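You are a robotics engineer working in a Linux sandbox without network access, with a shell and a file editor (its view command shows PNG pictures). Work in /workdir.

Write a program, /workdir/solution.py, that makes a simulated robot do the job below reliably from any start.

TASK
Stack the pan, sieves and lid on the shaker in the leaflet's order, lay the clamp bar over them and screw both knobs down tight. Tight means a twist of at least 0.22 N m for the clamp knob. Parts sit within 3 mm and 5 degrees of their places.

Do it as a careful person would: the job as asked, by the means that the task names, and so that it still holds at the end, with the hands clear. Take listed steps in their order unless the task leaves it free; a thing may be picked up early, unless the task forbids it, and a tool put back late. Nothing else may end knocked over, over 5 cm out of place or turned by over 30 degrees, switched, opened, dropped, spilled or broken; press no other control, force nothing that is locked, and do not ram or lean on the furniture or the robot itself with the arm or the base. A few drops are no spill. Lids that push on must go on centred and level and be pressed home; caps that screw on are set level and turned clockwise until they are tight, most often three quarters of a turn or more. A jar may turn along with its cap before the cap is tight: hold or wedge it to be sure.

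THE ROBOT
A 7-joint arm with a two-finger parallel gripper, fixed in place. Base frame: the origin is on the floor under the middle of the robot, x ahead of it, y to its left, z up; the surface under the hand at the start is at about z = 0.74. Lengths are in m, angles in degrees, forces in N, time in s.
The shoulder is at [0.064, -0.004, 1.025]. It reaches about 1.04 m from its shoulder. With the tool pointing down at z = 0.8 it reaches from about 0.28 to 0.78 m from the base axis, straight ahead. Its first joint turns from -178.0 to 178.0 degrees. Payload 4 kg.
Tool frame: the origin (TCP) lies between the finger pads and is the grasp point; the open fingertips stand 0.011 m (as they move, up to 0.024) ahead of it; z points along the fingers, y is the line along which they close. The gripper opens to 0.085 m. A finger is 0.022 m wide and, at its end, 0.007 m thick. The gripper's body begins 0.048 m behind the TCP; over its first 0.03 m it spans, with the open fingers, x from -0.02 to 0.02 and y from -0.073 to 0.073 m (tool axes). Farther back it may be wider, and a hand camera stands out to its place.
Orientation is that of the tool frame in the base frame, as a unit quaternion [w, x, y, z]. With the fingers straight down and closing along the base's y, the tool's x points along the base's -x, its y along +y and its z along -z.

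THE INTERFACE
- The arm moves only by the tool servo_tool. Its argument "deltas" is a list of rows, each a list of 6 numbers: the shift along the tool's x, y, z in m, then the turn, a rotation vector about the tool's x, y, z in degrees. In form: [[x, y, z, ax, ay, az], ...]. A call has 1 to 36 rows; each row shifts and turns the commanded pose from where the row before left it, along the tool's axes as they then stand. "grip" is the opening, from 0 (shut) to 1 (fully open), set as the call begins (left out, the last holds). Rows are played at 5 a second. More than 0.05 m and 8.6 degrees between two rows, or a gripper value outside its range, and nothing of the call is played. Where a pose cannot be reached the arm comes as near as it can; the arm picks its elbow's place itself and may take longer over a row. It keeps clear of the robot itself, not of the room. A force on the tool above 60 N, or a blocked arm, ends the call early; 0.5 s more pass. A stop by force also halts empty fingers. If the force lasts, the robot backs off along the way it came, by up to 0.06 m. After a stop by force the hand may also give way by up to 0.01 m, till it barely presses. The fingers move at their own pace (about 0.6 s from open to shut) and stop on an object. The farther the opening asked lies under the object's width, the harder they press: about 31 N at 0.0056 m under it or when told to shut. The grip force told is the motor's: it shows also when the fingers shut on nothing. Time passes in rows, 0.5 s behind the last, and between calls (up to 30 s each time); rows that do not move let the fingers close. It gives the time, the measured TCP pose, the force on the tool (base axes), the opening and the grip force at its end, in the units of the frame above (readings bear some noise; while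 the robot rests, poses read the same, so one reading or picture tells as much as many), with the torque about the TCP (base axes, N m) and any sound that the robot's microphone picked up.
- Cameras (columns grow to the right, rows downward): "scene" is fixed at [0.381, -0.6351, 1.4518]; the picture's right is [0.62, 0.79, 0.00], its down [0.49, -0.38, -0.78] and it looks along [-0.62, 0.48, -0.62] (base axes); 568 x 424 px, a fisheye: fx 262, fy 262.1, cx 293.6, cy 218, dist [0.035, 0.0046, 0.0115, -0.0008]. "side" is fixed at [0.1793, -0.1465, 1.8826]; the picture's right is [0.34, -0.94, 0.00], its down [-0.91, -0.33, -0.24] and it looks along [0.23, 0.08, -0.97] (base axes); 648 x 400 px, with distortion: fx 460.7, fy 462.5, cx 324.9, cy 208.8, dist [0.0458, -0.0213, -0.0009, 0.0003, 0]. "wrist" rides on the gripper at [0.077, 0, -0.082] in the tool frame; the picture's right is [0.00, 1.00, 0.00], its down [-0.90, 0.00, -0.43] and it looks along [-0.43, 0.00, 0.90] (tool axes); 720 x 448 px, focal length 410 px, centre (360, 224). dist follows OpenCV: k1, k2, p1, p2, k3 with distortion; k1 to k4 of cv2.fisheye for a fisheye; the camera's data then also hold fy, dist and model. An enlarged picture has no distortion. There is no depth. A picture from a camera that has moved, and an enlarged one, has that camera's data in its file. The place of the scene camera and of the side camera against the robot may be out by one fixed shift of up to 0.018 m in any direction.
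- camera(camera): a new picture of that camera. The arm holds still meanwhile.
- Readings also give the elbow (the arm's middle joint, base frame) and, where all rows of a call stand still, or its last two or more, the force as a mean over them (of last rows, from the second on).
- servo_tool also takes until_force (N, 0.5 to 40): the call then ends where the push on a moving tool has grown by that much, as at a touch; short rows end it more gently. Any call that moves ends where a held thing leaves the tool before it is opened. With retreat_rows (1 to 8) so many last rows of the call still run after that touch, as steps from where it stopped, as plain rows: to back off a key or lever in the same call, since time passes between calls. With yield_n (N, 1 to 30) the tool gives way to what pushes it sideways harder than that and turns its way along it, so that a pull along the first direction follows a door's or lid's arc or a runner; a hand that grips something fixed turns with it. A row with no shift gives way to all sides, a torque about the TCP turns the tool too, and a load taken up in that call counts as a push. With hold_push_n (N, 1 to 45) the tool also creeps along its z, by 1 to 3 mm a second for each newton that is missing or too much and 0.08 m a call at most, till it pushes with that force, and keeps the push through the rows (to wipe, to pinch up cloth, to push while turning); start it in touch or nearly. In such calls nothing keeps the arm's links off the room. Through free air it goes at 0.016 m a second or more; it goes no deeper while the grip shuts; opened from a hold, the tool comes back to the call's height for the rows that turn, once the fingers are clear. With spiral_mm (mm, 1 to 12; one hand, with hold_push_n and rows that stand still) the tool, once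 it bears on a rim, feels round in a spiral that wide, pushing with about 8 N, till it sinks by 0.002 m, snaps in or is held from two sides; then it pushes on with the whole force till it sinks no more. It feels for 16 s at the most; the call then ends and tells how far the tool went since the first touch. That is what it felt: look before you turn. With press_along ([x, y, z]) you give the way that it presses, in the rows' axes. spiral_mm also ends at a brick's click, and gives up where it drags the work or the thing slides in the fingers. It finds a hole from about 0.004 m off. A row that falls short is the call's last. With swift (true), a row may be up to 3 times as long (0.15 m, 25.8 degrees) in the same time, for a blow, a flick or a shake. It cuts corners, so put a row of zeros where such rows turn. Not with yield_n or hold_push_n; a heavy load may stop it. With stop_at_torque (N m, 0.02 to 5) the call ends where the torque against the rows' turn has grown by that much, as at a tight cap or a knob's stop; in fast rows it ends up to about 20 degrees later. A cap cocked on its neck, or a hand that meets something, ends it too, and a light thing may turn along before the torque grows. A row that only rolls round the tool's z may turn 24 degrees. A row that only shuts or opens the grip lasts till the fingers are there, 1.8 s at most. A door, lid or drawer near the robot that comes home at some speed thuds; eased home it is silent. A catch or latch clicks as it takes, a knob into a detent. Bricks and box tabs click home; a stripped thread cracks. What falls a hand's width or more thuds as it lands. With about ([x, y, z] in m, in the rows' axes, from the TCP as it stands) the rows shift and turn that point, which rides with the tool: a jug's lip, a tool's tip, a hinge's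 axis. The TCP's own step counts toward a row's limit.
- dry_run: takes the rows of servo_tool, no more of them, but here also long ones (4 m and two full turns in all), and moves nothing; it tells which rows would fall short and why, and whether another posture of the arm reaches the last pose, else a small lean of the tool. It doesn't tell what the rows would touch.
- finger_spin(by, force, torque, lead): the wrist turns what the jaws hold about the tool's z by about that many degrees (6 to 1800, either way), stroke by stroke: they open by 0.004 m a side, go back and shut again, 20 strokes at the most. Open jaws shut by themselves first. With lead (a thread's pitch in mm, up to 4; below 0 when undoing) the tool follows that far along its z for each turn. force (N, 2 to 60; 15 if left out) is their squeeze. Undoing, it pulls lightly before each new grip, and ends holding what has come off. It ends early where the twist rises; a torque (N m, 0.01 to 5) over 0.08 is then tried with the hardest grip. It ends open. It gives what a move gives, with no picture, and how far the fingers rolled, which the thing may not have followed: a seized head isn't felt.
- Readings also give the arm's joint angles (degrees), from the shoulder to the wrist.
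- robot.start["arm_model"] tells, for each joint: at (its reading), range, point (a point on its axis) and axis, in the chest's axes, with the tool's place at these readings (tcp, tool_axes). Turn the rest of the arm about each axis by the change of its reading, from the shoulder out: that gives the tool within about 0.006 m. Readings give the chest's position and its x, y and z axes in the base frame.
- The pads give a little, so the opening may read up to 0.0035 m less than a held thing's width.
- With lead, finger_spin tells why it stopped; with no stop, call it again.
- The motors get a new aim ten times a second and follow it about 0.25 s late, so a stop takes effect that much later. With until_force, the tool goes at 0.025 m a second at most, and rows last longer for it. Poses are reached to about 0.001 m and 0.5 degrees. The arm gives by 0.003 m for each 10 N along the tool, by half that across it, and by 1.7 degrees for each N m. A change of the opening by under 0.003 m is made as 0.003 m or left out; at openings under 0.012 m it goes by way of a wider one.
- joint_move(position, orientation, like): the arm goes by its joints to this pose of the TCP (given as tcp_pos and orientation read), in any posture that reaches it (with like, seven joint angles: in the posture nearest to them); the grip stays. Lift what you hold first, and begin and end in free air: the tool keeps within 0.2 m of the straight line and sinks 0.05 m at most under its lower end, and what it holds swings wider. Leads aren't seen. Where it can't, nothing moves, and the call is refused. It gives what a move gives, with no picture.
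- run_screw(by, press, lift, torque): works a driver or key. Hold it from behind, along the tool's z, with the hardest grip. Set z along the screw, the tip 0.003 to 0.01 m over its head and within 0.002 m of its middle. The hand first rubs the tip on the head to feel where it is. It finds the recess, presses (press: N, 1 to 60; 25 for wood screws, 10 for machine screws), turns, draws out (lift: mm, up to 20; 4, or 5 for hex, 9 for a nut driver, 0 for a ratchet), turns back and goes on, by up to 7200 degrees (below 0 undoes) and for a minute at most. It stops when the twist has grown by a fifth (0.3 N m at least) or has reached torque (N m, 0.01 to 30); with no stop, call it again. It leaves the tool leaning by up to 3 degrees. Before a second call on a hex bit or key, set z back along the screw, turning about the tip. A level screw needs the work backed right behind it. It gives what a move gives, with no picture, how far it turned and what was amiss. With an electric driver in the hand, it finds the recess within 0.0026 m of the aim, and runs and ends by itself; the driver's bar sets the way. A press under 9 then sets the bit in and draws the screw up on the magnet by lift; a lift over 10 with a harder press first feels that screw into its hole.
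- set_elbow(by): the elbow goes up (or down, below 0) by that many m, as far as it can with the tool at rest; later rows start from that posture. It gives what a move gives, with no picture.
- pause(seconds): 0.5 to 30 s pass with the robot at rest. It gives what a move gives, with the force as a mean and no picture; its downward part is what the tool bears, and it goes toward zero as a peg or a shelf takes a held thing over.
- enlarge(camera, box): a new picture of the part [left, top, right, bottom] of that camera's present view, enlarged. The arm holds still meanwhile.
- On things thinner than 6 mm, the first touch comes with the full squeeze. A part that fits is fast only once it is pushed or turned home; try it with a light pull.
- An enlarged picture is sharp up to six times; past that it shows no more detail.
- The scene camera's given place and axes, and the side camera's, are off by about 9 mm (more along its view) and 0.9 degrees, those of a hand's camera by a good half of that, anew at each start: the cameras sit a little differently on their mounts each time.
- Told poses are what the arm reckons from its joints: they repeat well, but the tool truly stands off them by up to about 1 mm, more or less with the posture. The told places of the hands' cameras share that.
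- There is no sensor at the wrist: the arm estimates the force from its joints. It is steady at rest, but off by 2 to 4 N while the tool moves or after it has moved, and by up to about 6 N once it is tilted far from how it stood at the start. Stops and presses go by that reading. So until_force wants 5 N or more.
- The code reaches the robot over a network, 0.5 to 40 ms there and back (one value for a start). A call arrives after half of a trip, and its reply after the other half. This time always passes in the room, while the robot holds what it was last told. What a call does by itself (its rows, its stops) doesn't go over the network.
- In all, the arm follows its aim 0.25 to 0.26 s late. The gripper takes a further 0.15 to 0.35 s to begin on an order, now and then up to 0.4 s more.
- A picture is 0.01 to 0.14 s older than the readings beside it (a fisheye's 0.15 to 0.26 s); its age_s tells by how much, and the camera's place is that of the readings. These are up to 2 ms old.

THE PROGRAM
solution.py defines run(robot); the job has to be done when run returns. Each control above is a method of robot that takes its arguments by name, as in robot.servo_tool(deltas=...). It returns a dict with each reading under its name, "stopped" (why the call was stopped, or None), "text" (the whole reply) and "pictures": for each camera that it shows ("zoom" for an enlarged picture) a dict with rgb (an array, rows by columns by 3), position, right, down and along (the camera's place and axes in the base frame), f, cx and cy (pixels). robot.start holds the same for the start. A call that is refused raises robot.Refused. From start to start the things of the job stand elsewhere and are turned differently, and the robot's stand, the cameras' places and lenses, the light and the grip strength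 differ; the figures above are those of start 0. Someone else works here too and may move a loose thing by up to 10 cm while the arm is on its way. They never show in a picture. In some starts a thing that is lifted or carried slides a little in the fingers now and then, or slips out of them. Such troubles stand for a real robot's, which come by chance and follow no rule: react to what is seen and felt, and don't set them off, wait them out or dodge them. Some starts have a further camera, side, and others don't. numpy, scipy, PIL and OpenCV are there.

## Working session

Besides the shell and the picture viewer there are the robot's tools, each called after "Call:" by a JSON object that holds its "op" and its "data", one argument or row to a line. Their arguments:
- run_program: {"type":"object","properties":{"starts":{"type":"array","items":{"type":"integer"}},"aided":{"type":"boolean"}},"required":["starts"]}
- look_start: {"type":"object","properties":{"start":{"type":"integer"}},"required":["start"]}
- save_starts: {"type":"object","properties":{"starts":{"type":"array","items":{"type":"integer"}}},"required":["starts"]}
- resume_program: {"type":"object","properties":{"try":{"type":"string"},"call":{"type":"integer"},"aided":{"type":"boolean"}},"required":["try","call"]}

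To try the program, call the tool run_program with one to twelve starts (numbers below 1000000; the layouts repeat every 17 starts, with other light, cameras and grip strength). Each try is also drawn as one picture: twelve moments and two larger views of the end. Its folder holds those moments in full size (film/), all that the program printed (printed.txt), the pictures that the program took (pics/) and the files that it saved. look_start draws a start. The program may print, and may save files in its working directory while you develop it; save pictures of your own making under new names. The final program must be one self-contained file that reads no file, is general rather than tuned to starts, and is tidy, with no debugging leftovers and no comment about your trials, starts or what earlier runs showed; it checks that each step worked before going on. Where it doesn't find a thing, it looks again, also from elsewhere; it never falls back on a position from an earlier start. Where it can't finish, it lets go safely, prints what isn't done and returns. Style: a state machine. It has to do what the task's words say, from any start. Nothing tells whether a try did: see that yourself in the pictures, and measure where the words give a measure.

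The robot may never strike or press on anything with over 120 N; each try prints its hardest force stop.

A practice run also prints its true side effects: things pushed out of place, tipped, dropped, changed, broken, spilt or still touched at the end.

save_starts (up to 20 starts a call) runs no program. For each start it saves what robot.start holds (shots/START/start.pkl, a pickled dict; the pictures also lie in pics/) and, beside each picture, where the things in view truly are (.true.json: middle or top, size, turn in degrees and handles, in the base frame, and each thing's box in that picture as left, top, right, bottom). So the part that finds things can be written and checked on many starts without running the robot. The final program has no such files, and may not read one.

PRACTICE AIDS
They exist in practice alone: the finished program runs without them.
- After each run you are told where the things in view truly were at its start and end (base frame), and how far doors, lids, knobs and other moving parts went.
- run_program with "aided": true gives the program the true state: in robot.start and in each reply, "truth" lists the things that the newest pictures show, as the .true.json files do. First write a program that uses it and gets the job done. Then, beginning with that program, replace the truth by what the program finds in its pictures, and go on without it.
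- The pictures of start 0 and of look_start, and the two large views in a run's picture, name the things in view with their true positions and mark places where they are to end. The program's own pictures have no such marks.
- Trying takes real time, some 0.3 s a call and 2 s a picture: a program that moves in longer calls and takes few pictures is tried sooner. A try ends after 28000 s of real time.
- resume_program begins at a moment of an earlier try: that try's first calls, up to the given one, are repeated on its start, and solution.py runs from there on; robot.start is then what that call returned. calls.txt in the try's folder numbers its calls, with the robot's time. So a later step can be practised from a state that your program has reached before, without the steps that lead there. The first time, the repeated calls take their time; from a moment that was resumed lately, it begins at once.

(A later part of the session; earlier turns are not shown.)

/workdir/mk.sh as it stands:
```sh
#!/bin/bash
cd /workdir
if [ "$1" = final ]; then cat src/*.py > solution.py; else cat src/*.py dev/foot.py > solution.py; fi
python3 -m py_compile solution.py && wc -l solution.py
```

```bash
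cd /workdir && cat src/d_plan.py src/e_arm.py
```

```text
# ---------------------------------------------------------------- reach and clearance

SHOULDER, UPPER_ARM, FOREARM, HAND_LONG = np.array([0.06, 0.0, 1.025]), 0.4208, 0.3143, 0.3095
ROOMY, APPROACH = 0.03, 0.08


def posture(pose):
    """The joint angles, elbow and wrist for a pose, with the elbow up; None if it is out of easy reach."""
    axes = turn(*pose[3:])
    wrist = pose[:3] + HAND_LONG * axes[:, 2]
    x, y, z = wrist - SHOULDER
    bend = np.arccos(np.clip((x * x + y * y + z * z - UPPER_ARM ** 2 - FOREARM ** 2) / (2 * UPPER_ARM * FOREARM), -1, 1))
    swing = np.arctan2(y, x)
    dip = np.arctan2(np.hypot(x, y), z) - np.arctan2(FOREARM * np.sin(bend), UPPER_ARM + FOREARM * np.cos(bend))
    hand = turn(np.degrees(swing), -np.degrees(dip + bend)).T @ axes * [-1, 1, -1]
    joints = np.degrees([swing, dip, 0, bend, -np.arctan2(hand[1, 2], hand[0, 2]), np.arccos(np.clip(hand[2, 2], -1, 1)),
                         -np.arctan2(hand[2, 1], -hand[2, 0])])
    if not (16 < joints[3] < 141 and 15 < joints[5] < 114 and abs(joints[6]) < 168 and np.hypot(x, y) > 0.1):
        return None
    return joints, SHOULDER + UPPER_ARM * turn(joints[0], -joints[1])[:, 2], wrist


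def skin(points, spacing=0.01):
    """Points spread over the surface of the convex hull of these points."""
    cloud = []
    for a, b, c in points[ConvexHull(points).simplices]:
        count = int(max(np.linalg.norm(b - a), np.linalg.norm(c - a), np.linalg.norm(c - b)) / spacing * 1.5) + 2
        u, v = np.triu_indices(count)
        cloud.append(a + np.outer(u, b - a) / (count - 1) + np.outer(count - 1 - v, c - a) / (count - 1))
    cloud = np.concatenate(cloud)
    return np.r_[points, cloud[np.unique(np.round(cloud / spacing), axis=0, return_index=True)[1]]]


@lru_cache(maxsize=None)
def hand_cloud(gap):
    """Points on the fingers, the gripper's body, the camera and its bracket."""
    body = [prism(0.04, 0.075, 0.16), prism(0.046, 0.16, 0.3), corners((0.03, 0.105), (-0.015, 0.015), (0.08, 0.127)),
            corners((0.03, 0.072), (-0.046, 0.046), (0.142, 0.175)), corners((-0.052, -0.03), (-0.02, 0.02), (0.083, 0.133))]
    return np.concatenate([skin(solid) for solid in finger_solids(gap) + body])


class Room:
    """Convex obstacles on the bench."""

    def __init__(self, solids, bench):
        self.bench = bench
        self.planes = [np.unique(ConvexHull(solid).equations.round(5), axis=0) for solid in solids]
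        self.low = np.array([solid.min(0) for solid in solids]) - ROOMY
        self.high = np.array([solid.max(0) for solid in solids]) + ROOMY

    def distance(self, points):
        least = ROOMY
        for index in np.flatnonzero(((self.low < points.max(0)) & (self.high > points.min(0))).all(1)):
            near = points[((points > self.low[index]) & (points < self.high[index])).all(1)]
            if len(near):
                least = min(least, (near @ self.planes[index][:, :3].T + self.planes[index][:, 3]).max(1).min())
        return least

    def clearance(self, poses, cloud):
        """The least distance of hand and arm from the obstacles, up to ROOMY; below 0 if a pose cannot be taken."""
        least = ROOMY
        for pose in poses:
            arm = posture(pose)
            if arm is None:
                return -1.0
            points = carried(frame(pose), cloud)
            links = np.r_[np.linspace(SHOULDER, arm[1], 20), np.linspace(arm[1], arm[2], 20)] - 0.055 * UP
            least = min(least, self.distance(points), self.distance(links))
            if least < 0 or points[:, 2].min() < self.bench - 0.003:
                return -1.0
        return least


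def polar(pose):
    """A pose as radius, bearing, height, heading against the bearing, lean and cant."""
    bearing = np.degrees(np.arctan2(pose[1] - SHOULDER[1], pose[0] - SHOULDER[0]))
    return np.array([np.linalg.norm(pose[:2] - SHOULDER[:2]), bearing, pose[2], wrap(pose[3] - bearing), *pose[4:]])


def unpolar(place):
    return np.r_[SHOULDER[:2] + place[0] * turn(place[1])[:2, 0], place[2], place[1] + place[3], place[4:]]


def sweep(start, end, stride, swivel, eased=False):
    """Poses from just after start to end, on an arc round the base that keeps the wrist within its range."""
    first, last = polar(start), polar(end)
    change = last - first
    length = np.linalg.norm([change[0], np.radians(change[1]) * max(first[0], last[0]), change[2]])
    angle = abs(change[1] + change[3]) + np.linalg.norm(change[4:])
    count = int(max(length / stride, angle / swivel) * (np.pi / 2 if eased else 1)) + 1
    shares = np.arange(1, count + 1) / count
    return [unpolar(first + share * change) for share in ((1 - np.cos(np.pi * shares)) / 2 if eased else shares)]


def lifted(pose, height):
    """The pose at this height or above, drawn in or out as far as the arm needs."""
    place = polar(pose)
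    place[2] = max(height, place[2])
    for shift in sorted(np.arange(-0.3, 0.15, 0.01), key=abs):
        moved = unpolar(place + [shift, 0, 0, 0, 0, 0])
        if posture(moved) is not None:
            return moved
    return unpolar(place)


def plan_route(room, cloud, start, goal):
    """The lowest way up, across and down that is as roomy as its ends allow; None if there is none."""
    ends = [max(room.clearance([pose], cloud), 0.0) for pose in (start, goal)]
    best = -np.inf, None
    for height in room.bench + np.arange(0.09, 0.46, 0.03):
        way = [start, lifted(start, height), lifted(goal, height), goal]
        legs = [room.clearance(sweep(a, b, 0.012, 4), cloud) for a, b in zip(way, way[1:])]
        spare = min(legs[0] - 0.5 * ends[0], legs[1] - 0.8 * ROOMY, legs[2] - 0.5 * ends[1])
        if min(legs) > 0.002 and spare > best[0]:
            best = spare, way[1:]
        if best[0] >= 0:
            break
    return best[1]


# ---------------------------------------------------------------- grips

def grip_pose(kind, pose, heading, side, lean, cant):
    """The tool's pose that grips a part, with the lowest corner of the fingertips at the kind's height."""
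    sunk = 0.008 * abs(np.sin(np.radians(lean))) + (kind.opening / 2 - 0.003) * abs(np.sin(np.radians(cant)))
    pinch = carried(frame(pose), turn(heading - pose[3]) @ [0, side * kind.aside, kind.tips + 0.006 + sunk])
    return np.r_[pinch + turn(heading, lean, cant)[:, 2] * (tip_depth(kind.width) - 0.006), heading, lean, cant]


def backed(pose, by):
    """The tool's pose drawn back along its own axis."""
    return np.r_[pose[:3] + by * turn(*pose[3:])[:, 2], pose[3:]]


def hold_of(grip, pose):
    """A part's frame in the tool's, once the pads have turned it square to themselves."""
    pinch = backed(grip, -0.016)
    return np.linalg.inv(frame(backed(np.r_[pinch[:5], 0], 0.016))) @ frame(pose)


def crowding(clearance):
    return np.inf if clearance < 0.002 else 12 * max(1 - clearance / 0.018, 0) ** 2


def plan_seating(room, kind, hold, seat):
    """The turn of the seat about its axis at which the hand has most room to come down, and its cost."""
    best, options = (np.inf, None), []
    for heading in seat[3] + np.arange(0, 360, 180 if kind is BAR else 6):
        turned = np.r_[seat[:3], heading, 0, 0]
        tool = pose_of(frame(turned) @ np.linalg.inv(hold))
        options.append(((polar(tool)[3] / 120) ** 2, turned, tool))
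    for cost, turned, tool in sorted(options, key=lambda option: option[0]):
        if cost < best[0]:
            rises = np.arange(0, max(room.bench + ROD_TOP + 0.06 - tool[2], 0.05), 0.015)
            cost += crowding(room.clearance([raised(tool, rise) for rise in rises], hand_cloud(kind.opening)))
            best = min(best, (cost, turned), key=lambda choice: choice[0])
    return best


def plan_grip(room, seat_room, kind, pose, seat, now):
    """The grip that is roomy both at the part and at its seat, and leans and turns least; None if there is none."""
    first = pose[3] if kind.period else polar(pose)[1]
    options = []
    for heading in first + np.arange(0, 360, kind.period or 15):
        for side in (1, -1) if kind.aside else (1,):
            for lean in kind.leans:
                for cant in kind.cants:
                    grip = grip_pose(kind, pose, heading, side, lean, cant)
                    there = np.linalg.norm(backed(grip, APPROACH)[:3] - now[:3]) < 0.015 and abs(wrap(heading - now[3])) < 5
                    cost = (polar(grip)[3] / 120) ** 2 + abs(lean) / 12 + abs(cant) / 3 + (0 if there else 0.5)
                    options.append((cost, grip, (side, lean)))
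    best, seatings = (np.inf, None), {}
    for cost, grip, manner in sorted(options, key=lambda option: option[0]):
        if cost < best[0]:
            way = [backed(grip, by) for by in (0, 0.01, 0.025, 0.05, APPROACH)]
            cost += crowding(min(room.clearance(way, hand_cloud(kind.opening)), room.clearance(way[:1], hand_cloud(kind.width))))
        if cost < best[0]:
            if manner not in seatings:
                seatings[manner] = plan_seating(seat_room, kind, hold_of(grip, pose), seat)[0]
            best = min(best, (cost + seatings[manner], grip), key=lambda choice: choice[0])
    return best[1]


# ---------------------------------------------------------------- the arm

class Setback(Exception):
    """A step did not work as planned."""


class Arm:
    """Moves and pictures in terms of poses; every move starts from the measured pose."""
    FULL_GAP, MOST_ROWS, REST = 0.085, 36, [[0.0] * 6] * 2

    def __init__(self, robot):
        self.robot = robot
        self.note(robot.start)

    def note(self, reply):
        w, *xyz = reply['orientation']
        self.tool = np.eye(4)
        self.tool[:3, :3], self.tool[:3, 3] = Rotation.from_quat([*xyz, w]).as_matrix() @ TOOL_DOWN, reply['tcp_pos']
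        self.pose, self.gap, self.reply = pose_of(self.tool), reply['finger_gap'], reply

    def follow(self, poses, **options):
        """Goes through these poses, one to a row. Returns why the arm stopped early, or None."""
        frames = [self.tool, *map(frame, poses)]
        steps = [np.linalg.inv(before) @ after for before, after in zip(frames, frames[1:])]
        rows = [[*(TOOL_DOWN @ step[:3, 3]), *(TOOL_DOWN @ Rotation.from_matrix(step[:3, :3]).as_rotvec(degrees=True))]
                for step in steps] + self.REST
        for first in range(0, len(rows), self.MOST_ROWS):
            self.note(self.robot.servo_tool(deltas=np.array(rows[first:first + self.MOST_ROWS]).tolist(), **options))
            if self.reply['stopped']:
                return self.reply['stopped']
        return None

    def swing(self, goal):
        """A move through free air."""
        stopped = self.follow(sweep(self.pose, goal, 0.04, 7.5, eased=True))
        if stopped:
            raise Setback(stopped)

    def slide(self, goal, stride=0.015, **options):
        """A straight, short move. Returns why the arm stopped early, or None."""
        change = np.r_[goal[:3] - self.pose[:3], wrap(goal[3:] - self.pose[3:])]
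        count = int(max(np.linalg.norm(change[:3]) / stride, np.linalg.norm(change[3:]) / 4)) + 1
        return self.follow([self.pose + change * row / count for row in range(1, count + 1)], **options)

    def set_gap(self, gap):
        self.note(self.robot.servo_tool(deltas=self.REST * 2, grip=min(gap / self.FULL_GAP, 1.0)))

    def straighten(self):
        """Brings the joints back to the posture that the plans count on. Only in free air."""
        goal = unpolar(polar(self.pose) * [1, 1, 1, 0, 0, 0])
        arm = posture(goal)
        if arm is not None:
            x, y, z, w = Rotation.from_matrix(turn(*goal[3:]) @ TOOL_DOWN).as_quat()
            self.note(self.robot.joint_move(position=goal[:3].tolist(), orientation=[w, x, y, z], like=arm[0].tolist()))

    def spin(self, degrees, torque):
        """Turns a held knob. Returns whether the twist rose to the torque."""
        self.note(self.robot.finger_spin(by=degrees, force=20, torque=torque, lead=float(np.copysign(1.25, degrees))))
        return 'torque' in (self.reply['stopped'] or '')

    def view(self, mount):
        return View(self.robot.camera(camera='wrist')['pictures']['wrist'], self.tool, self.gap, mount)
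```

```bash
cd /workdir && cat src/f_job.py dev/foot.py dev/ld.py
```

```text
# ---------------------------------------------------------------- the job

SURVEY = [(0.42, 0.28, 1.16, 0, 12, 0), (0.60, 0.30, 1.17, 0, 32, 0), (0.62, -0.03, 1.17, 0, 32, 0),
          (0.58, -0.36, 1.17, 0, 32, 0), (0.42, -0.38, 1.16, 0, 12, 0), (0.44, -0.05, 1.16, 0, 12, 0)]
PITCH, KNOB_SINKS, TORQUE = SIEVE_HIGH - SIEVE_FOOT, 0.0065, 0.4
TRIES = 8


@dataclass(eq=False)
class Part:
    name: str
    kind: Kind
    seat: np.ndarray            # its place on the shaker
    entry: float                # how far above the seat it first meets something
    pose: np.ndarray = None     # where it was last seen
    placed: bool = False
    setbacks: int = 0


class State(Enum):
    SURVEY = auto()
    READ = auto()
    CHOOSE = auto()
    LOCATE = auto()
    SEARCH = auto()
    PICK = auto()
    CARRY = auto()
    SEAT = auto()
    SCREW = auto()
    VERIFY = auto()
    RECOVER = auto()
    FINISH = auto()
    GIVE_UP = auto()
    END = auto()


class Job:
    """The state machine. Each state is the method of its name, which returns the next state."""

    def __init__(self, robot):
        self.arm = Arm(robot)
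        self.mount, self.bench, self.wood = np.zeros(6), BENCH_ABOUT, None
        self.shaker = self.leaflet = self.part = self.grip = self.hold = None
        self.parts, self.views, self.trouble, self.surveys = [], [], '', 0

    def run(self):
        state = State.SURVEY
        while state is not State.END:
            state = self.step(state)

    def step(self, state):
        try:
            return getattr(self, state.name.lower())()
        except (Setback, self.arm.robot.Refused) as setback:
            self.trouble = str(setback)
            return State.END if state is State.GIVE_UP else State.RECOVER

    # ------------------------------------------------------------ what is where

    def solids(self, without=None):
        standing = [carried(frame(part.pose), part.kind.solid) for part in self.parts
                    if part.pose is not None and part is not without]
        return [*shaker_solids(self.shaker), leaflet_solid(self.leaflet), *standing]

    def seat_room(self):
        return Room([*rod_solids(self.shaker), leaflet_solid(self.leaflet)], self.bench)

    def look(self):
        view = self.arm.view(self.mount)
        view.balance(self.wood)
        return view

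    def travel(self, goal):
        cloud = hand_cloud(round(self.arm.gap, 3))
        if self.hold is not None:
            cloud = np.r_[cloud, carried(self.hold, skin(self.part.kind.solid))]
        room = Room(self.solids(self.part if self.hold is not None else None), self.bench)
        way = plan_route(room, cloud, self.arm.pose, goal)
        if way is None:
            raise Setback('there is no clear way')
        for pose in way:
            if np.linalg.norm(frame(pose) - self.arm.tool) > 0.004:
                self.arm.swing(pose)

    def update(self, views, area=WORK_AREA):
        """Looks for the loose parts in these views, and returns those that are seen."""
        loose = [part for part in self.parts if not part.placed]
        fixed = [*shaker_solids(self.shaker), leaflet_solid(self.leaflet),
                 *(carried(frame(part.pose), part.kind.solid) for part in self.parts if part.placed)]
        found = find_parts(views, [view.clear_of(fixed) for view in views], area, self.bench)
        costs = np.full((len(loose), len(found)), 100.0)
        for row, part in enumerate(loose):
            for column, sighting in enumerate(found):
                moved = 0.05 if part.pose is None else np.linalg.norm(sighting.pose[:2] - part.pose[:2])
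                if sighting.doubts.get(part.name, np.inf) < 1.0:
                    costs[row, column] = sighting.doubts[part.name] + min(moved, 0.15) * 5 - sighting.share
        seen = []
        for row, column in zip(*linear_sum_assignment(costs)):
            if costs[row, column] < 100:
                loose[row].pose = found[column].pose
                seen.append(loose[row])
        return seen

    def inspect_hold(self):
        """Measures how the part lies in the fingers."""
        kind = self.part.kind
        if self.arm.gap < kind.width * 0.4:
            raise Setback(f'the {self.part.name} has left the fingers')
        view = self.look()
        pose, share = fit_held(view, kind, self.hold)
        if share < 0.35:
            raise Setback(f'the {self.part.name} is not seen in the fingers')
        self.hold = np.linalg.inv(view.tool) @ frame(pose)

    # ------------------------------------------------------------ states

    def survey(self):
        """Looks over the bench, calibrates the camera and finds the shaker and the leaflet."""
        self.surveys += 1
        shift = np.array([-0.04, 0.05, 0.02, 8, 3, 0]) * (self.surveys - 1)
        self.arm.set_gap(Arm.FULL_GAP)
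        self.arm.swing(lifted(self.arm.pose, 1.16))
        views = [self.arm.view(self.mount)]
        self.arm.straighten()
        for pose in SURVEY:
            self.arm.swing(pose + shift)
            views.append(self.arm.view(self.mount))
        self.wood = wood_hue(views)
        for view in views:
            view.balance(self.wood)
        self.adjust(views)
        shaker, self.leaflet = find_shaker(views, self.bench), find_leaflet(views, self.bench)
        if shaker is None or self.leaflet is None:
            raise Setback('the shaker or the leaflet is not found')
        for heading in (-90, 0, 90):
            self.arm.swing(np.r_[shaker[:2], self.bench + 0.34, polar(shaker)[1] + heading, 8, 0])
            views.append(self.look())
        self.adjust(views)
        close = views[-3:]
        self.shaker, share = fit_outline(close, [view.clear_of() for view in close], shaker_outline,
                                         np.r_[shaker[:2], self.bench, shaker[3:]], [0.002, 0.002, 0, 1, 0, 0], 8)
        if share < 0.4:
            raise Setback('the shaker is not seen clearly')
        self.leaflet[2], self.views = self.bench, views
        return State.READ

    def adjust(self, views):
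        calibration = calibrate(views, self.mount, self.bench)
        if calibration is None:
            raise Setback('the camera cannot be calibrated')
        self.mount, self.bench = calibration

    def read(self):
        """Reads the order from the leaflet and lists the parts with their seats."""
        for back, aside in ((0.18, 0.0), (0.25, 0.1), (0.15, -0.1)):
            x, y, _ = carried(frame(self.leaflet), [-back, aside, 0])
            self.travel(lifted(np.array([x, y, self.bench + 0.42, self.leaflet[3], 48, 0]), 0))
            colours = read_order(self.look(), self.leaflet)
            if colours:
                break
        else:
            raise Setback('the leaflet cannot be read')

        def seat(height, along=0.0):
            return np.r_[carried(frame(self.shaker), [along, 0, height]), self.shaker[3:]]

        names = ['pan', *(f'{colour} sieve' for colour in colours)]
        self.parts = [Part(name, SIEVE if level else PAN, seat(PLATE + level * PITCH), SIEVE_FOOT) for level, name in enumerate(names)]
        self.parts.append(Part('lid', LID, seat(PLATE + len(names) * PITCH), SIEVE_FOOT))
        self.parts.append(Part('bar', BAR, seat(COLLAR_TOP), ROD_TOP - COLLAR_TOP))
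        self.parts += [Part('knob', KNOB, seat(ROD_TOP - KNOB_SINKS, side * ROD_SPAN), KNOB_SINKS) for side in (-1, 1)]
        self.update(self.views)
        return State.CHOOSE

    def choose(self):
        self.part = next((part for part in self.parts if not part.placed), None)
        if self.part is None:
            return State.FINISH
        return State.SEARCH if self.part.pose is None else State.LOCATE

    def locate(self):
        """Hovers over the part and looks where it and its neighbours now are."""
        part = self.part
        self.arm.set_gap(part.kind.opening)
        for looks in range(4):
            self.grip = plan_grip(Room(self.solids(part), self.bench), self.seat_room(), part.kind, part.pose, part.seat,
                                  self.arm.pose)
            if self.grip is None:
                raise Setback(f'there is no way to grip the {part.name}')
            hover = backed(self.grip, APPROACH)
            if looks and np.linalg.norm(hover[:3] - self.arm.pose[:3]) < 0.015 and abs(wrap(hover[3] - self.arm.pose[3])) < 10:
                return State.PICK
            self.travel(hover)
            if part not in self.update([self.look()], part.pose[:2] + np.array([[-0.22], [0.22]])):
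                return State.SEARCH
        raise Setback(f'the {part.name} does not stay in its place')

    def search(self):
        """Looks for the part from high above its last place, and then all over the bench."""
        part = self.part
        self.arm.set_gap(Arm.FULL_GAP)
        rounds = [[pose + np.array([-0.02, 0.03, 0, 6, 2, 0]) * (part.setbacks % 3) for pose in SURVEY]]
        if part.pose is not None:
            rounds.insert(0, [lifted(np.r_[part.pose[:3], polar(part.pose)[1], 20, 0], self.bench + 0.33)])
        for poses in rounds:
            views = []
            for pose in poses:
                self.travel(pose)
                views.append(self.look())
            if part in self.update(views):
                return State.LOCATE
        part.pose = None
        raise Setback(f'the {part.name} is not found')

    def pick(self):
        part, arm, hover = self.part, self.arm, backed(self.grip, APPROACH)
        arm.slide(backed(self.grip, 0.04))
        if arm.slide(self.grip, 0.005, until_force=10):
            raise Setback(f'the fingers met something on their way to the {part.name}')
        self.hold = hold_of(arm.pose, part.pose)
        arm.set_gap(0.0)
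        if abs(arm.gap - part.kind.width) > 0.0025 + 0.1 * part.kind.width:
            raise Setback(f'the {part.name} is not gripped')
        if arm.slide(raised(self.grip, 0.015), 0.005) or arm.slide(hover):
            raise Setback(f'the {part.name} did not come up')
        self.inspect_hold()
        return State.CARRY

    def tool_at(self, seat, above):
        return raised(pose_of(frame(seat) @ np.linalg.inv(self.hold)), above)

    def carry(self):
        """Brings the part over its seat and lines it up by what the camera shows of it."""
        part = self.part
        seat = plan_seating(self.seat_room(), part.kind, self.hold, part.seat)[1]
        if seat is None:
            raise Setback(f'there is no room to set the {part.name} down')
        part.seat = seat
        self.travel(self.tool_at(seat, part.entry + 0.02))
        for _ in range(3):
            before = self.tool_at(seat, 0)
            self.inspect_hold()
            if self.arm.slide(self.tool_at(seat, part.entry + 0.005), 0.005):
                raise Setback(f'the {part.name} was stopped above its seat')
            if np.abs((self.tool_at(seat, 0) - before) / [1, 1, 1, 1e3, 1e3, 1e3]).max() < 0.002:
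                break
        return State.SEAT

    def seat(self):
        """Lowers the part until it bears on its seat."""
        part, arm = self.part, self.arm
        arm.slide(self.tool_at(part.seat, part.entry + 0.003), 0.002)
        arm.slide(self.tool_at(part.seat, -0.003), 0.0015, until_force=6)
        part.pose = pose_of(arm.tool @ self.hold)
        if part.kind is KNOB:
            return State.SCREW
        arm.set_gap(part.kind.opening)
        self.hold = None
        return State.VERIFY

    def screw(self):
        self.hold = None
        for _ in range(6):
            if self.arm.spin(720, TORQUE) and self.arm.spin(60, TORQUE):
                break
        self.part.seat[2] = self.parts[-3].pose[2] + BAR_HIGH
        return State.VERIFY

    def verify(self):
        part = self.part
        self.arm.slide(raised(self.arm.pose, 0.06))
        view = self.look()
        part.pose, share = fit_outline([view], [view.clear_of()], part.kind.outline, np.r_[part.seat[:3], part.pose[3:]],
                                       [0.003, 0.003, 0.003, 5 if part.kind.period else 0, 3, 3], 20)
        part.placed = True
        if part.kind is KNOB:
            self.arm.slide(raised(self.arm.pose, 0.06))
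            self.arm.straighten()
        return State.CHOOSE

    def recover(self):
        part, arm = self.part, self.arm
        if part is None:
            return State.SURVEY if self.surveys < 3 else State.GIVE_UP
        part.setbacks += 1
        if part.setbacks > TRIES:
            return State.GIVE_UP
        if self.hold is not None and arm.gap > part.kind.width * 0.4 and arm.pose[2] > self.bench + 0.06:
            return State.GIVE_UP
        self.hold = None
        arm.set_gap(part.kind.opening)
        arm.slide(backed(arm.pose, APPROACH) if arm.pose[2] < self.bench + 0.1 else arm.pose)
        return State.CHOOSE

    def finish(self):
        self.arm.slide(raised(self.arm.pose, 0.05))
        return State.END

    def give_up(self):
        print('Not done:', ', '.join(part.name for part in self.parts if not part.placed) or 'everything', '-', self.trouble)
        return State.END


def run(robot):
    Job(robot).run()


# ======== development only
import pickle as _pk, traceback as _tb, time as _tm
np.set_printoptions(suppress=True, precision=1, linewidth=250)
_L = open('out.txt', 'w', buffering=1); _LOG = []; _J = {}
def _say(*a): print(*a, file=_L)
def _f(p): return None if p is None else np.r_[np.array(p[:3]) * 1000, p[3:]]
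class _Spy:
    def __init__(s, r): s.r = r; s.start = r.start; s.Refused = r.Refused; s.n = 0; s.truth = None
    def __getattr__(s, name):
        def call(**kw):
            s.n += 1
            try: rep = getattr(s.r, name)(**kw)
            except s.r.Refused as e: _say('   REFUSED', name, e); raise
            if rep.get('truth'): s.truth = rep['truth']
            if name in ('camera', 'enlarge'):
                j = _J['j']; p = dict(list(rep['pictures'].values())[0]); p['rgb'] = cv2.imencode('.png', p['rgb'])[1] if False else None
                _LOG.append(dict(call=s.n, state=_J.get('s'), part=j.part.name if j.part else None, pic=p, tool=j.arm.tool, gap=j.arm.gap, mount=j.mount.copy(), bench=j.bench, wood=j.wood,
                                 hold=j.hold, truth=rep.get('truth'), shaker=j.shaker, leaflet=j.leaflet, parts=[(q.name, q.pose, q.seat.copy(), q.placed) for q in j.parts]))
                _say(f'   #{s.n} pic {len(_LOG) - 1}')
            else:
                w, *xyz = rep['orientation']; T = np.eye(4); T[:3, :3] = Rotation.from_quat([*xyz, w]).as_matrix() @ TOOL_DOWN; T[:3, 3] = rep['tcp_pos']
                _say(f'   #{s.n}', name[:5], len(kw.get('deltas', [])), {k: v for k, v in kw.items() if k not in ('deltas', 'like', 'position', 'orientation')} or '', f"t{rep['t']:.0f}", _f(pose_of(T)),
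                     f"g{rep['finger_gap'] * 1000:.1f}", np.array(rep['contact_force']), np.round(rep['joint angles']).astype(int), rep.get('fingers rolled', ''), (rep['stopped'] or '')[:150])
            return rep
        return call
_step, _fit, _find = Job.step, fit_outline, find_parts
def _st(self, state):
    _J['s'] = state.name; _say(state.name, self.part.name if self.part else '')
    nxt = _step(self, state)
    if nxt in (State.RECOVER, State.GIVE_UP, State.SEARCH): _say('  !!', nxt.name, self.trouble); print(f'#{self.arm.robot.n}', state.name, self.part and self.part.name, '->', nxt.name, self.trouble[:70] if nxt is not State.SEARCH else '')
    if state is State.SURVEY: _say('  mount', self.mount[:3] * 1000, np.degrees(self.mount[3:]), self.bench, _f(self.shaker), _f(self.leaflet))
    if state is State.SEAT and self.part.pose is not None: _say('  seat err', _f(self.part.pose) - _f(self.part.seat))
    if state is State.VERIFY and self.part.pose is not None: _say('  verify err', _f(self.part.pose) - _f(self.part.seat))
    return nxt
Job.step = _st
_fh = fit_held
def fit_held(view, kind, hold, *a):
    p, s = _fh(view, kind, hold, *a); _say('  held', _f(pose_of(hold)), '->', _f(pose_of(np.linalg.inv(view.tool) @ frame(p))), round(s, 2)); return p, s
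def find_parts(*a):
    F = _find(*a); _say('  found', *[f"{min(f.doubts, key=f.doubts.get, default='?')}{_f(f.pose)[[0, 1, 3]]}s{f.share:.2f}d{min(f.doubts.values(), default=9):.2f}" for f in F]); return F
def run(robot):
    j = _J['j'] = Job(_Spy(robot))
    try: j.run()
    except Exception: _tb.print_exc(); _say(_tb.format_exc())
    _pk.dump(_LOG, open('log.pkl', 'wb'))
import sys,glob,pickle,types,numpy as np,cv2,time
np.set_printoptions(suppress=True,precision=4,linewidth=200)
src=''.join(open(f).read() for f in sorted(glob.glob('/workdir/src/*.py')))
S=types.ModuleType('S'); sys.modules['S']=S; exec(compile(src,'/workdir/dev/_all.py','exec'),S.__dict__); open('/workdir/dev/_all.py','w').write(src)
def toolof(r):
    q=r['orientation']; T=np.eye(4); T[:3,:3]=S.Rotation.from_quat([q[1],q[2],q[3],q[0]]).as_matrix()@S.TOOL_DOWN; T[:3,3]=r['tcp_pos']; return T
def mkview(p,r,mount=np.zeros(6)):
    return S.View(p,toolof(r),r['finger_gap'],mount)
def survey(path):
    log=pickle.load(open(path,'rb'))
    V={l[0]:mkview(l[1],l[2]) for l in log}
    h=S.wood_hue(list(V.values()))
    for v in V.values(): v.balance(h)
    T={}
    for l in log:
        for t in l[3] or []: T[(t['name'],tuple(t['centre']))]=t
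    return V,h,list(T.values())
SURV=['/workdir/runs/006_start2/log.pkl']+sorted(glob.glob('/workdir/runs/010_*/log.pkl'))
def mont(ims,out='/workdir/v/a.png',cols=2,size=(720,448)):
    L=[]
    for n,im in ims:
        im=cv2.resize(np.ascontiguousarray(im),size); cv2.putText(im,str(n),(5,20),0,0.6,(255,255,0),2); L.append(im)
    while len(L)%cols: L.append(np.zeros_like(L[0]))
    cv2.imwrite(out,np.vstack([np.hstack(L[i:i+cols]) for i in range(0,len(L),cols)])[...,::-1])

def calibrated(path):
    V,h,T=survey(path); m,z=pickle.load(open('/workdir/dev/M2.pkl','rb'))[path]
    for v in V.values(): v.remount(m)
    return V,z,T
class Run:
    def __init__(s,name):
        s.dir=glob.glob(f'/workdir/runs/{name}')[0]; s.log=pickle.load(open(s.dir+'/log.pkl','rb'))
        s.files=[f for f in sorted(glob.glob(s.dir+'/pics/*_wrist.png')+glob.glob(s.dir+'/pics/*_zoom.png'),key=lambda f:int(f.split('/')[-1].split('_')[0])) if '/000_' not in f]
        s.files=s.files[-len(s.log):]; s.last=s.log[-1]
    def view(s,i):
        e=s.log[i]; p=dict(e['pic']); p['rgb']=cv2.imread(s.files[i])[...,::-1].copy()
        v=S.View(p,e['tool'],e['gap'],s.last['mount']); v.balance(s.last['wood']); return v
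def draw(v,items,k=1,gamma=0.75):
    im=cv2.resize((255*(v.rgb/255.)**gamma).astype('u1'),None,fx=k,fy=k,interpolation=cv2.INTER_CUBIC)
    for (o,p),c in zip(items,[(255,0,255),(0,255,0),(0,255,255),(255,0,0)]*5):
        if p is None: continue
        M=S.frame(p)
        for q in v.pixels(S.carried(M,o(S.local(M,v.eye))[0])): cv2.circle(im,tuple(int(a) for a in ((q.clip(-1e4,1e4)+.5)*k-.5).round()),1,c,-1)
    return im
def f(p): return np.r_[np.array(p[:3])*1000,p[3:]].round(1)
```

```bash
cd /workdir && ./mk.sh && cat dev/t16.py dev/t17.py dev/t20.py dev/t21.py && ls runs shots | head -60
```

```text
1281 solution.py
from ld import *
ims=[];R={}
for d in SURV:
    V,z,T=calibrated(d); vs=[V[f'v{i}'] for i in range(6)]
    t=time.time()
    sh=S.find_shaker(vs,z); t1=time.time(); lf=S.find_leaflet(vs,z); R[d]=(sh,lf)
    tl=[t for t in T if t['name']=='leaflet']
    print(d.split('/')[3],sh[[0,1,3]],lf[[0,1,3]],round(t1-t,1),round(time.time()-t1,1),[(S.local(S.frame(lf),t['centre']),t['yaw']+90) for t in tl] if lf is not None else '')
    a,u=np.meshgrid(np.linspace(0,1,700),np.linspace(1,0,500))
    if len(ims)<4:
        im=V['v1'].read(V['v1'].rgb,S.carried(S.frame(lf),S.on_leaflet(a,u))).copy()
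        for k in range(1,10): cv2.line(im,(70*k,0),(70*k,500),(255,0,255),1); cv2.line(im,(0,50*k),(700,50*k),(255,0,255),1)
        ims.append((d[-20:],im))
pickle.dump(R,open('R.pkl','wb'))
mont(ims,size=(700,500))
from ld import *
R=pickle.load(open('R.pkl','rb'))
NM={'catch pan':'pan','sieve lid':'lid','clamp bar':'bar','clamp knob':'knob'}
single=len(sys.argv)>1
for d in SURV:
    V,z,T=calibrated(d); sh,lf=R[d]
    print(d.split('/')[3],S.read_order(V['v1'],lf))
    for vs in ([[V[f'v{i}']] for i in (0,2,4,6)] if single else [[V[f'v{i}'] for i in range(6)]]):
        t=time.time()
        ms=[v.clear_of(S.shaker_solids(sh)+[S.leaflet_solid(lf)]) for v in vs]
        F=S.find_parts(vs,ms,S.WORK_AREA,z); out=[]
        for f in F:
            tt=min(T,key=lambda t:np.linalg.norm(t['centre'][:2]-f.pose[:2])); e=np.linalg.norm(tt['centre'][:2]-f.pose[:2])*1000
            ds=sorted(f.doubts.items(),key=lambda a:a[1])+[('',9)]*2; nm=NM.get(tt['name'],tt['name'])
            ye=abs(S.wrap(f.pose[3]-tt['yaw'],f.kind.period)) if f.kind.period else 0
            if e>3 or ds[0][0]!=nm or ds[0][1]>0.6 or ds[1][1]-ds[0][1]<0.4 or f.share<0.55 or ye>5: out.append(f"[{nm}:{ds[0][0]} e{e:.1f} y{ye:.0f} s{f.share:.2f} d{ds[0][1]:.2f}/{ds[1][1]:.2f}]")
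        print('   ',len(F),round(time.time()-t,1),*out)
from ld import *
r=Run('012_start2')
items=[]
for i,e in enumerate(r.log):
    if e['state']=='LOCATE' and ('sieve' in e['part'] or e['part']=='pan'):
        t=[t for t in e['truth'] if e['part'] in t['name']]
        if t and t[0]['tilt']==0: items.append((i,r.view(i),np.array(t[0]['centre'][:2]),e['part']))
print([(i,n) for i,_,_,n in items])
z=0.74
def arcs(eye,d):
    m,t=S.arc(eye,d[6],d[7],count=90); at=m+(eye-m)*(0.025-0.007)/(eye[2]-0.007); sh=np.linalg.norm(at[:,:2],axis=1)<0.035
    return [S.arc(eye,d[0],d[1],-1,count=90),S.arc(eye,d[2],d[3],1,count=90),S.arc(eye,d[4],d[5],1,count=90),(m[sh],t[sh])]
d=np.array([0.0398,0.0244,0.0374,0.025,0.040,0.007,0.0342,0.006]); d0=d.copy()
its=[it for it in items if it[3]!='pan']
C=np.array([S.settle([v],[v.clear_of()],S.SIEVE,[*c,z,0,0,0])[0][:2] for _,v,c,_ in its])
for reach in (4,2,2):
    ms=[]
    for k,(i,v,c,n) in enumerate(its):
        o=np.r_[C[k],z]
        for a,(P,T) in enumerate(arcs(v.eye-o,d)):
            e,nn,fo=S.find_edges(v,P+o,T,reach); ok=fo&(v.read(v.clear_of(),P+o)>0.9)
            u=P[ok].copy(); u[:,2]=0; u/=np.linalg.norm(u,axis=1,keepdims=True); ms.append((k,a,v,u,e[ok],nn[ok]))
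    def res(x,split=False):
        d=x[:8]; C=x[8:].reshape(-1,2)
        L=[((v.pixels(u*d[2*a]+[*C[k],z+d[2*a+1]])-e)*nn).sum(1) for k,a,v,u,e,nn in ms]
        if split: return L
        return np.r_[np.concatenate(L),(d[3]-0.025)*1e5]
    x=S.least_squares(res,np.r_[d,C.ravel()],loss='cauchy',f_scale=0.3,x_scale=1e-3).x; d=x[:8]; C=x[8:].reshape(-1,2)
    print(d*1000)
L=res(x,True)
for k,(i,v,c,n) in enumerate(its): print(n,(C[k]-c)*1000,[(round(float(np.median(L[4*k+a])),2),round(float(np.median(np.abs(L[4*k+a]))),2)) for a in range(4)])
ims=[]
for k,(i,v,c,n) in enumerate(its[:6]):
    im=draw(v,[(lambda eye:S.joined(*arcs(eye,d)),np.r_[C[k],z,0,0,0])],3); q=(v.pixels(np.r_[C[k],z+0.012])*3).astype(int)
    ims.append((n,im[max(q[1]-330,0):q[1]+330,q[0]-330:q[0]+330]))
mont(ims,cols=3,size=(660,660))
from ld import *
r=Run(sys.argv[1]); hold=None; ims=[]
K=lambda n:{'pan':S.PAN,'lid':S.LID,'bar':S.BAR,'knob':S.KNOB}.get(n,S.SIEVE)
for i,e in enumerate(r.log):
    if e['state'] in('PICK','CARRY'):
        if e['state']=='PICK': hold=e['hold']
        v=r.view(i); k=K(e['part']); t0=time.time(); p,s=S.fit_held(v,k,hold); dt=time.time()-t0
        t=min([t for t in e['truth'] if e['part'] in t['name']],key=lambda t:np.linalg.norm(t['centre']-p[:3]))
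        c=S.carried(S.frame(p),[0,0,t['size'][2]/2]); d=S.pose_of(np.linalg.inv(v.tool)@S.frame(p))-S.pose_of(hold)
        print(i,e['part'][:6],f(d),round(s,2),'vs truth',((c-t['centre'])*1000).round(1),round(S.tilt_of(p),1),t['tilt'],round(dt,2))
runs:
002_start0
003_start3
004_start5
005_start5
006_start2
007_start2
008_start2
009_start2
010_start17
010_start18
010_start20
010_start21
010_start22
010_start23
010_start24
010_start25
010_start26
010_start27
010_start29
010_start30
011_start2
012_start2

shots:
0
1
10
11
12
13
14
15
16
2
3
4
5
6
7
8
9
```

Call:
{"op": "run_program", "data": {
  "starts": [2],
  "aided": true
}}

```text
start 2: the program ran to its end; ended at 1078 s after 352 calls; force stops 0; side effects: none; picture: runs/013_start2/film.png
truly, at the start (base frame, m): catch pan middle [0.541, 0.102, 0.752], turned -74.0 degrees; purple sieve middle [0.277, 0.237, 0.752], turned 176.0 degrees; blue sieve middle [0.557, -0.031, 0.752], turned 176.0 degrees; green sieve middle [0.532, 0.259, 0.752], turned -43.0 degrees; yellow sieve middle [0.338, -0.342, 0.752], turned 172.0 degrees; orange sieve middle [0.393, 0.295, 0.752], turned 133.0 degrees; red sieve middle [0.46, -0.426, 0.752], turned -149.0 degrees; white sieve middle [0.245, 0.088, 0.752], turned -127.0 degrees; sieve lid middle [0.386, -0.548, 0.754], turned 111.0 degrees; clamp bar middle [0.575, -0.244, 0.746], turned 96.0 degrees; clamp knob middle [0.491, -0.328, 0.75], turned 86.0 degrees; clamp knob middle [0.403, 0.124, 0.75], turned 89.0 degrees; leaflet middle [0.733, 0.136, 0.873], turned -86.0 degrees
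truly, at the end (base frame, m): catch pan middle [0.391, -0.101, 0.808], turned -141.0 degrees; purple sieve middle [0.39, -0.1, 0.826], turned 45.0 degrees; blue sieve middle [0.39, -0.101, 0.844], turned 91.0 degrees; green sieve middle [0.39, -0.1, 0.862], turned -151.0 degrees; yellow sieve middle [0.39, -0.1, 0.88], turned 160.0 degrees; orange sieve middle [0.39, -0.1, 0.898], turned 38.0 degrees; red sieve middle [0.389, -0.1, 0.916], turned -142.0 degrees; white sieve middle [0.39, -0.101, 0.934], turned 177.0 degrees; sieve lid middle [0.391, -0.1, 0.953], turned 153.0 degrees; clamp bar middle [0.389, -0.101, 0.957], turned 89.0 degrees; clamp knob middle [0.39, -0.175, 0.973], turned 53.0 degrees; clamp knob middle [0.39, -0.025, 0.973], turned -136.0 degrees
#76 PICK blue sieve -> RECOVER the blue sieve did not come up
#86 PICK blue sieve -> RECOVER the blue sieve did not come up
#197 LOCATE white sieve -> SEARCH 
#268 PICK bar -> RECOVER the bar did not come up
#320 LOCATE knob -> SEARCH
```

View /workdir/runs/013_start2/film.png

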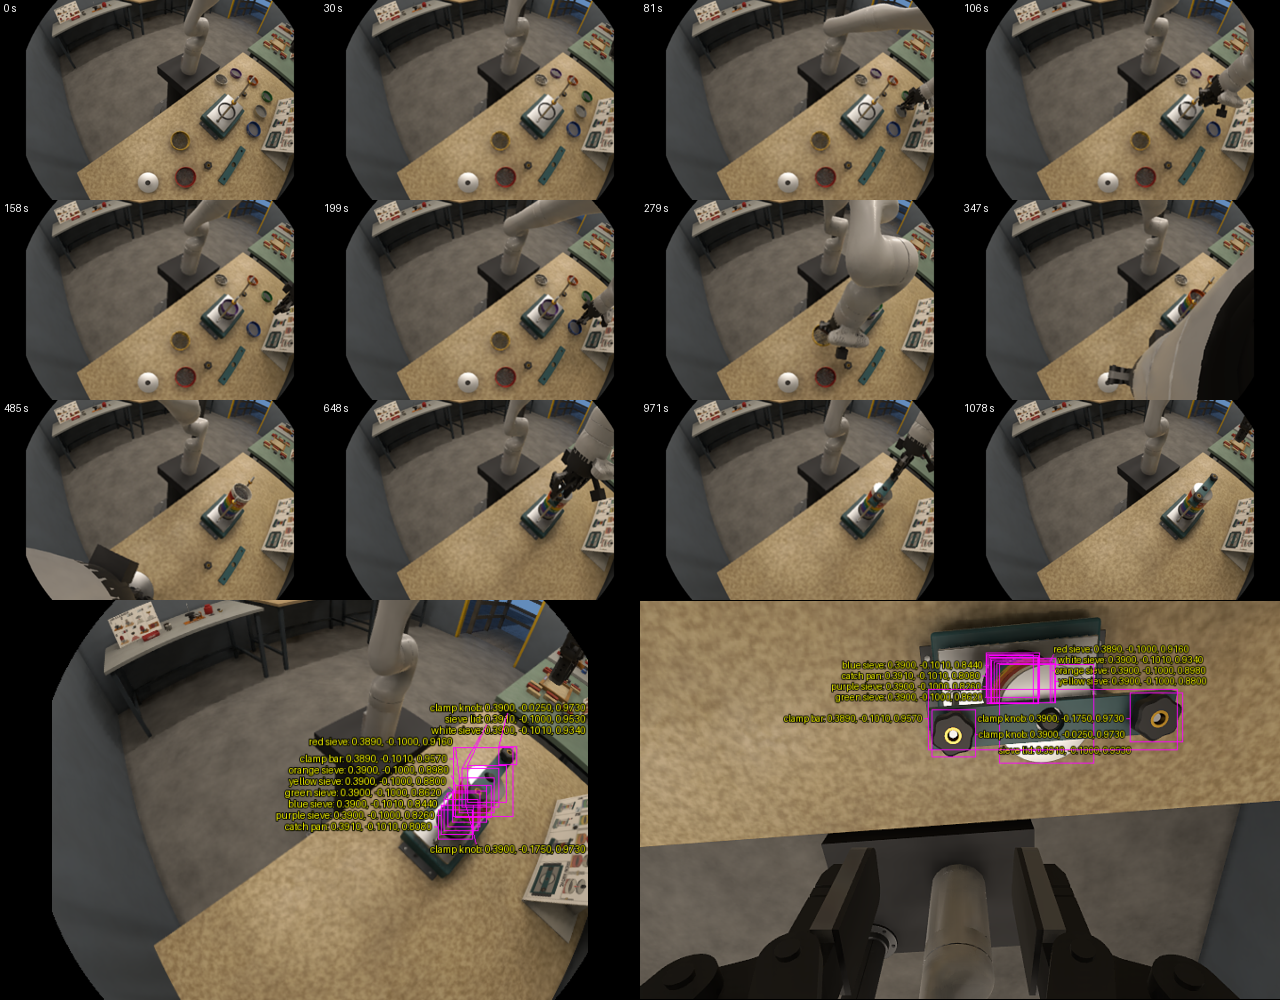

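```bash
cd /workdir && ls runs/013_start2 && grep -E "err|mount|finge|!!|held" runs/013_start2/out.txt | cut -c1-260 | head -120
```

```text
calls.txt
film
film.png
log.pkl
out.txt
pics
printed.txt
solution.py
  mount [5.7 2.5 6. ] [ 0.2 -0.3  0. ] 0.7398898562675302 [ 388.8 -100.1  739.9   89.9   -0.     0. ] [636.  132.  739.9   4.5   0.    0. ]
  held [  3.2 -38.  -36.7 -12.5   9.6   2.1] -> [  2.2 -38.4 -36.7 -12.7   9.2   1.8] 0.81
  held [  2.2 -38.4 -36.7 -12.7   9.2   1.8] -> [  1.7 -38.1 -37.3 -13.    9.5   2.4] 0.84
  seat err [   0.1   -0.    -0.1 -360.1    0.    -0.1]
  verify err [   0.2    0.    -0.4 -360.1   -0.2    0.2]
  held [ -0.4 -38.5 -35.4 -47.4   0.1   0.1] -> [  0.4 -38.3 -35.3 -47.2   0.3  -0.2] 0.81
  held [  0.4 -38.3 -35.3 -47.2   0.3  -0.2] -> [  0.  -38.1 -35.4 -47.3   0.2  -0.3] 0.82
  seat err [  -0.1    0.3   -0.6 -359.7    0.2   -0.1]
  verify err [  -0.2    0.2   -0.5 -359.7    0.2   -0.3]
   #76 servo 7  t168 [558.2   7.3 839.6  -3.6   0.1   0. ] g0.0 [-0.2 -2.3 -2.4] [-23  45 -40  92  34  56 -32]  stopped in row 4: the held thing left the tool; the commanded pose is now the measured one
  !! RECOVER the blue sieve did not come up
   #86 servo 7  t184 [558.2  22.1 839.5  -2.2  -0.2  -0.2] g0.0 [ 2.  -1.1 -1. ] [-20  45 -39  91  33  56 -32]  stopped in row 4: the held thing left the tool; the commanded pose is now the measured one
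  !! RECOVER the blue sieve did not come up
  held [  0.4 -38.3 -35.9   1.8  -0.2   0. ] -> [  0.1 -38.4 -37.3   1.7  -0.4  -0.3] 0.82
  held [  0.1 -38.4 -37.3   1.7  -0.4  -0.3] -> [ -0.1 -38.1 -37.7   1.7  -0.2  -0.2] 0.81
  seat err [  -0.1   -0.5   -0.6 -360.     0.    -0.3]
  verify err [  -0.3   -0.3   -0.6 -360.    -0.    -0.2]
  held [ -0.  -38.8 -36.5 -28.8  -0.3  -0.2] -> [  0.1 -38.1 -36.8 -28.8  -0.3  -0.5] 0.81
  held [  0.1 -38.1 -36.8 -28.8  -0.3  -0.5] -> [ -0.1 -38.3 -36.8 -28.8  -0.6  -0.6] 0.81
  seat err [  -0.6    0.5   -0.4 -360.    -0.1   -0.2]
  verify err [  -0.6    0.4   -0.6 -360.    -0.1   -0.5]
  held [ -0.1 -38.2 -36.2  50.9   0.2  -0.2] -> [ -0.1 -38.2 -36.   50.9  -0.2  -0.2] 0.79
  held [ -0.1 -38.2 -36.   50.9  -0.2  -0.2] -> [ -0.2 -37.9 -35.7  50.9  -0.2  -0.2] 0.8
  seat err [   0.8    0.2   -0.3 -359.7   -0.1    0.2]
  verify err [   0.3   -0.2   -0.5 -359.7    0.    -0.1]
  held [ -0.5 -39.  -36.2 -56.5   0.1   0.1] -> [ -0.1 -38.  -36.4 -56.4   0.2   0.1] 0.76
  held [ -0.1 -38.  -36.4 -56.4   0.2   0.1] -> [ -0.2 -38.  -36.1 -56.4   0.3   0.1] 0.8
  seat err [   0.4    0.3   -0.7 -360.     0.2    0. ]
  verify err [   0.3    0.    -0.1 -360.    -0.    -0.1]
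  held [  0.5  38.7 -37.   46.7   0.3  -0.3] -> [ -0.8  38.2 -37.4  47.    0.1  -0. ] 0.81
  held [ -0.8  38.2 -37.4  47.    0.1  -0. ] -> [ -0.4  38.3 -37.1  46.9   0.5   0. ] 0.79
  seat err [  -0.5    0.2   -1.  -359.8   -0.    -0.1]
  verify err [  -0.6    0.3   -0.6 -359.8   -0.1   -0.2]
  !! SEARCH the blue sieve did not come up
  held [  3.4 -38.9 -37.5 -25.7   9.    4.3] -> [  2.  -38.1 -37.7 -26.2   8.9   4.3] 0.68
  held [  2.  -38.1 -37.7 -26.2   8.9   4.3] -> [  2.  -37.9 -37.2 -26.1   8.5   4.1] 0.72
  seat err [  -0.1    0.     0.1 -359.9    0.    -0.2]
  verify err [  -0.5   -0.4   -0.8 -359.9    0.2    0. ]
  held [  0.   -0.  -37.   59.1  -0.1   0.1] -> [ -0.2   0.2 -36.6  59.1  -0.   -0.5] 0.74
  held [ -0.2   0.2 -36.6  59.1  -0.   -0.5] -> [ -0.2   0.2 -36.2  59.1   0.3  -0.6] 0.78
  seat err [   0.1    0.2   -0.5 -359.9    0.1   -0.1]
  verify err [  -0.1    0.1   -1.  -359.9    0.4   -0.5]
   #268 servo 7  t518 [ 574.2 -243.4  839.1  -84.3    0.1    0.1] g0.0 [ 0.3 -1.8 -1.8] [-40  50 -30  76  26  61 -77]  stopped in row 5: the held thing left the tool; the commanded pose is now the measured one
  !! RECOVER the bar did not come up
  held [ -0.5   0.1 -25.4 179.7   0.3   0. ] -> [ -0.7   0.1 -26.2 179.9   0.4  -0.3] 0.88
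  held [ -0.7   0.1 -26.2 179.9   0.4  -0.3] -> [ -0.8   0.2 -25.9 179.9   0.3  -0.4] 0.87
  seat err [ 0.3 -0.5 -0.9 -0.3 -0.1 -0.1]
  verify err [-0.1 -1.2 -0.6 -0.4 -0.4 -0.2]
  held [  0.2  -0.3 -30.1  59.8  -0.1   0.1] -> [ -0.8   0.7 -31.4  59.8  -0.1   0.8] 0.87
  held [ -0.8   0.7 -31.4  59.8  -0.1   0.8] -> [ -0.8   0.6 -31.9  59.9  -0.2   1. ] 0.86
  seat err [  -0.4    1.    -2.1 -360.1   -0.1    0.2]
   #308 finge 0 {'by': 720, 'force': 20, 'torque': 0.4, 'lead': 1.25} t648 [ 389.4 -175.   997.4  -30.3    1.    -0.2] g44.9 [ 0.4 -0.5 -1.4] [-32  11  -5 103   1  64  -4] 720.0 
   #309 finge 0 {'by': 720, 'force': 20, 'torque': 0.4, 'lead': 1.25} t708 [ 389.1 -175.   995.5  -30.3    1.6   -0.2] g44.9 [ 2.  -0.2  0.4] [-22  11   7 104  -1  64  -1] 720.0 
   #310 finge 0 {'by': 720, 'force': 20, 'torque': 0.4, 'lead': 1.25} t769 [ 388.7 -174.7  993.8  -30.3    2.4    0. ] g44.9 [ 0.  -1.4 -0.6] [-18  10  12 106  -2  62   1] 720.0 
   #311 finge 0 {'by': 720, 'force': 20, 'torque': 0.4, 'lead': 1.25} t782 [ 388.6 -174.7  993.7  -64.5    2.1    0.5] g44.9 [ 0.  -0.9  1.3] [-14  10  16 105  -2  62 -34] 18.0 the twist at the wrist rose to the torque asked for
   #312 finge 0 {'by': 60, 'force': 20, 'torque': 0.4, 'lead': 1.25} t793 [ 388.8 -174.9  993.9  -66.2    2.1    0.4] g44.9 [ 0.7 -0.2 -0.9] [-14  11  16 105  -2  63 -36] 1.0 the twist at the wrist rose to the torque asked for
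  verify err [  -0.3    2.4   -1.7 -357.     0.6    4.1]
  !! SEARCH the bar did not come up
  held [  0.8   0.2 -30.7  -0.2   0.4   0. ] -> [ -0.5   0.4 -32.1  -0.1  -0.1   0.2] 0.89
  held [ -0.5   0.4 -32.1  -0.1  -0.1   0.2] -> [ -0.5   0.2 -32.3  -0.2  -0.6   0.1] 0.86
  seat err [  -0.1   -0.4    5.6 -360.1    0.1   -0.3]
   #343 finge 0 {'by': 720, 'force': 20, 'torque': 0.4, 'lead': 1.25} t910 [ 389.   -25.1 1006.1   -5.6    0.6   -0.4] g44.9 [ 0.3 -0.9  0.6] [  2   5   7 109   0  65   0] 720.0 
   #344 finge 0 {'by': 720, 'force': 20, 'torque': 0.4, 'lead': 1.25} t971 [ 389.4  -25.3 1002.9   -5.3    0.8   -0.3] g44.9 [-0.2 -1.2  1. ] [ -1   5   4 109   0  64  -1] 720.0 
   #345 finge 0 {'by': 720, 'force': 20, 'torque': 0.4, 'lead': 1.25} t1033 [388.8 -25.2 999.9  -5.5   0.8  -0.1] g44.9 [-0.1 -1.1  1. ] [ -2   6   2 110   0  64  -1] 720.0 
   #346 finge 0 {'by': 720, 'force': 20, 'torque': 0.4, 'lead': 1.25} t1059 [389.1 -25.2 999.4 -12.9   1.2  -0.4] g44.9 [-0.3 -1.6  0.3] [ -2   5   3 110   0  64  -9] 163.0 the twist at the wrist rose to the torque asked for
   #347 finge 0 {'by': 60, 'force': 20, 'torque': 0.4, 'lead': 1.25} t1071 [389.  -25.3 999.5 -15.4   1.2  -0.3] g44.9 [ 2.3 -1.2 -0.2] [ -2   5   3 110   0  64 -11] 1.0 the twist at the wrist rose to the torque asked for
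  verify err [  -0.6   -0.    -0.8 -369.1   -0.5   -0.1]
```

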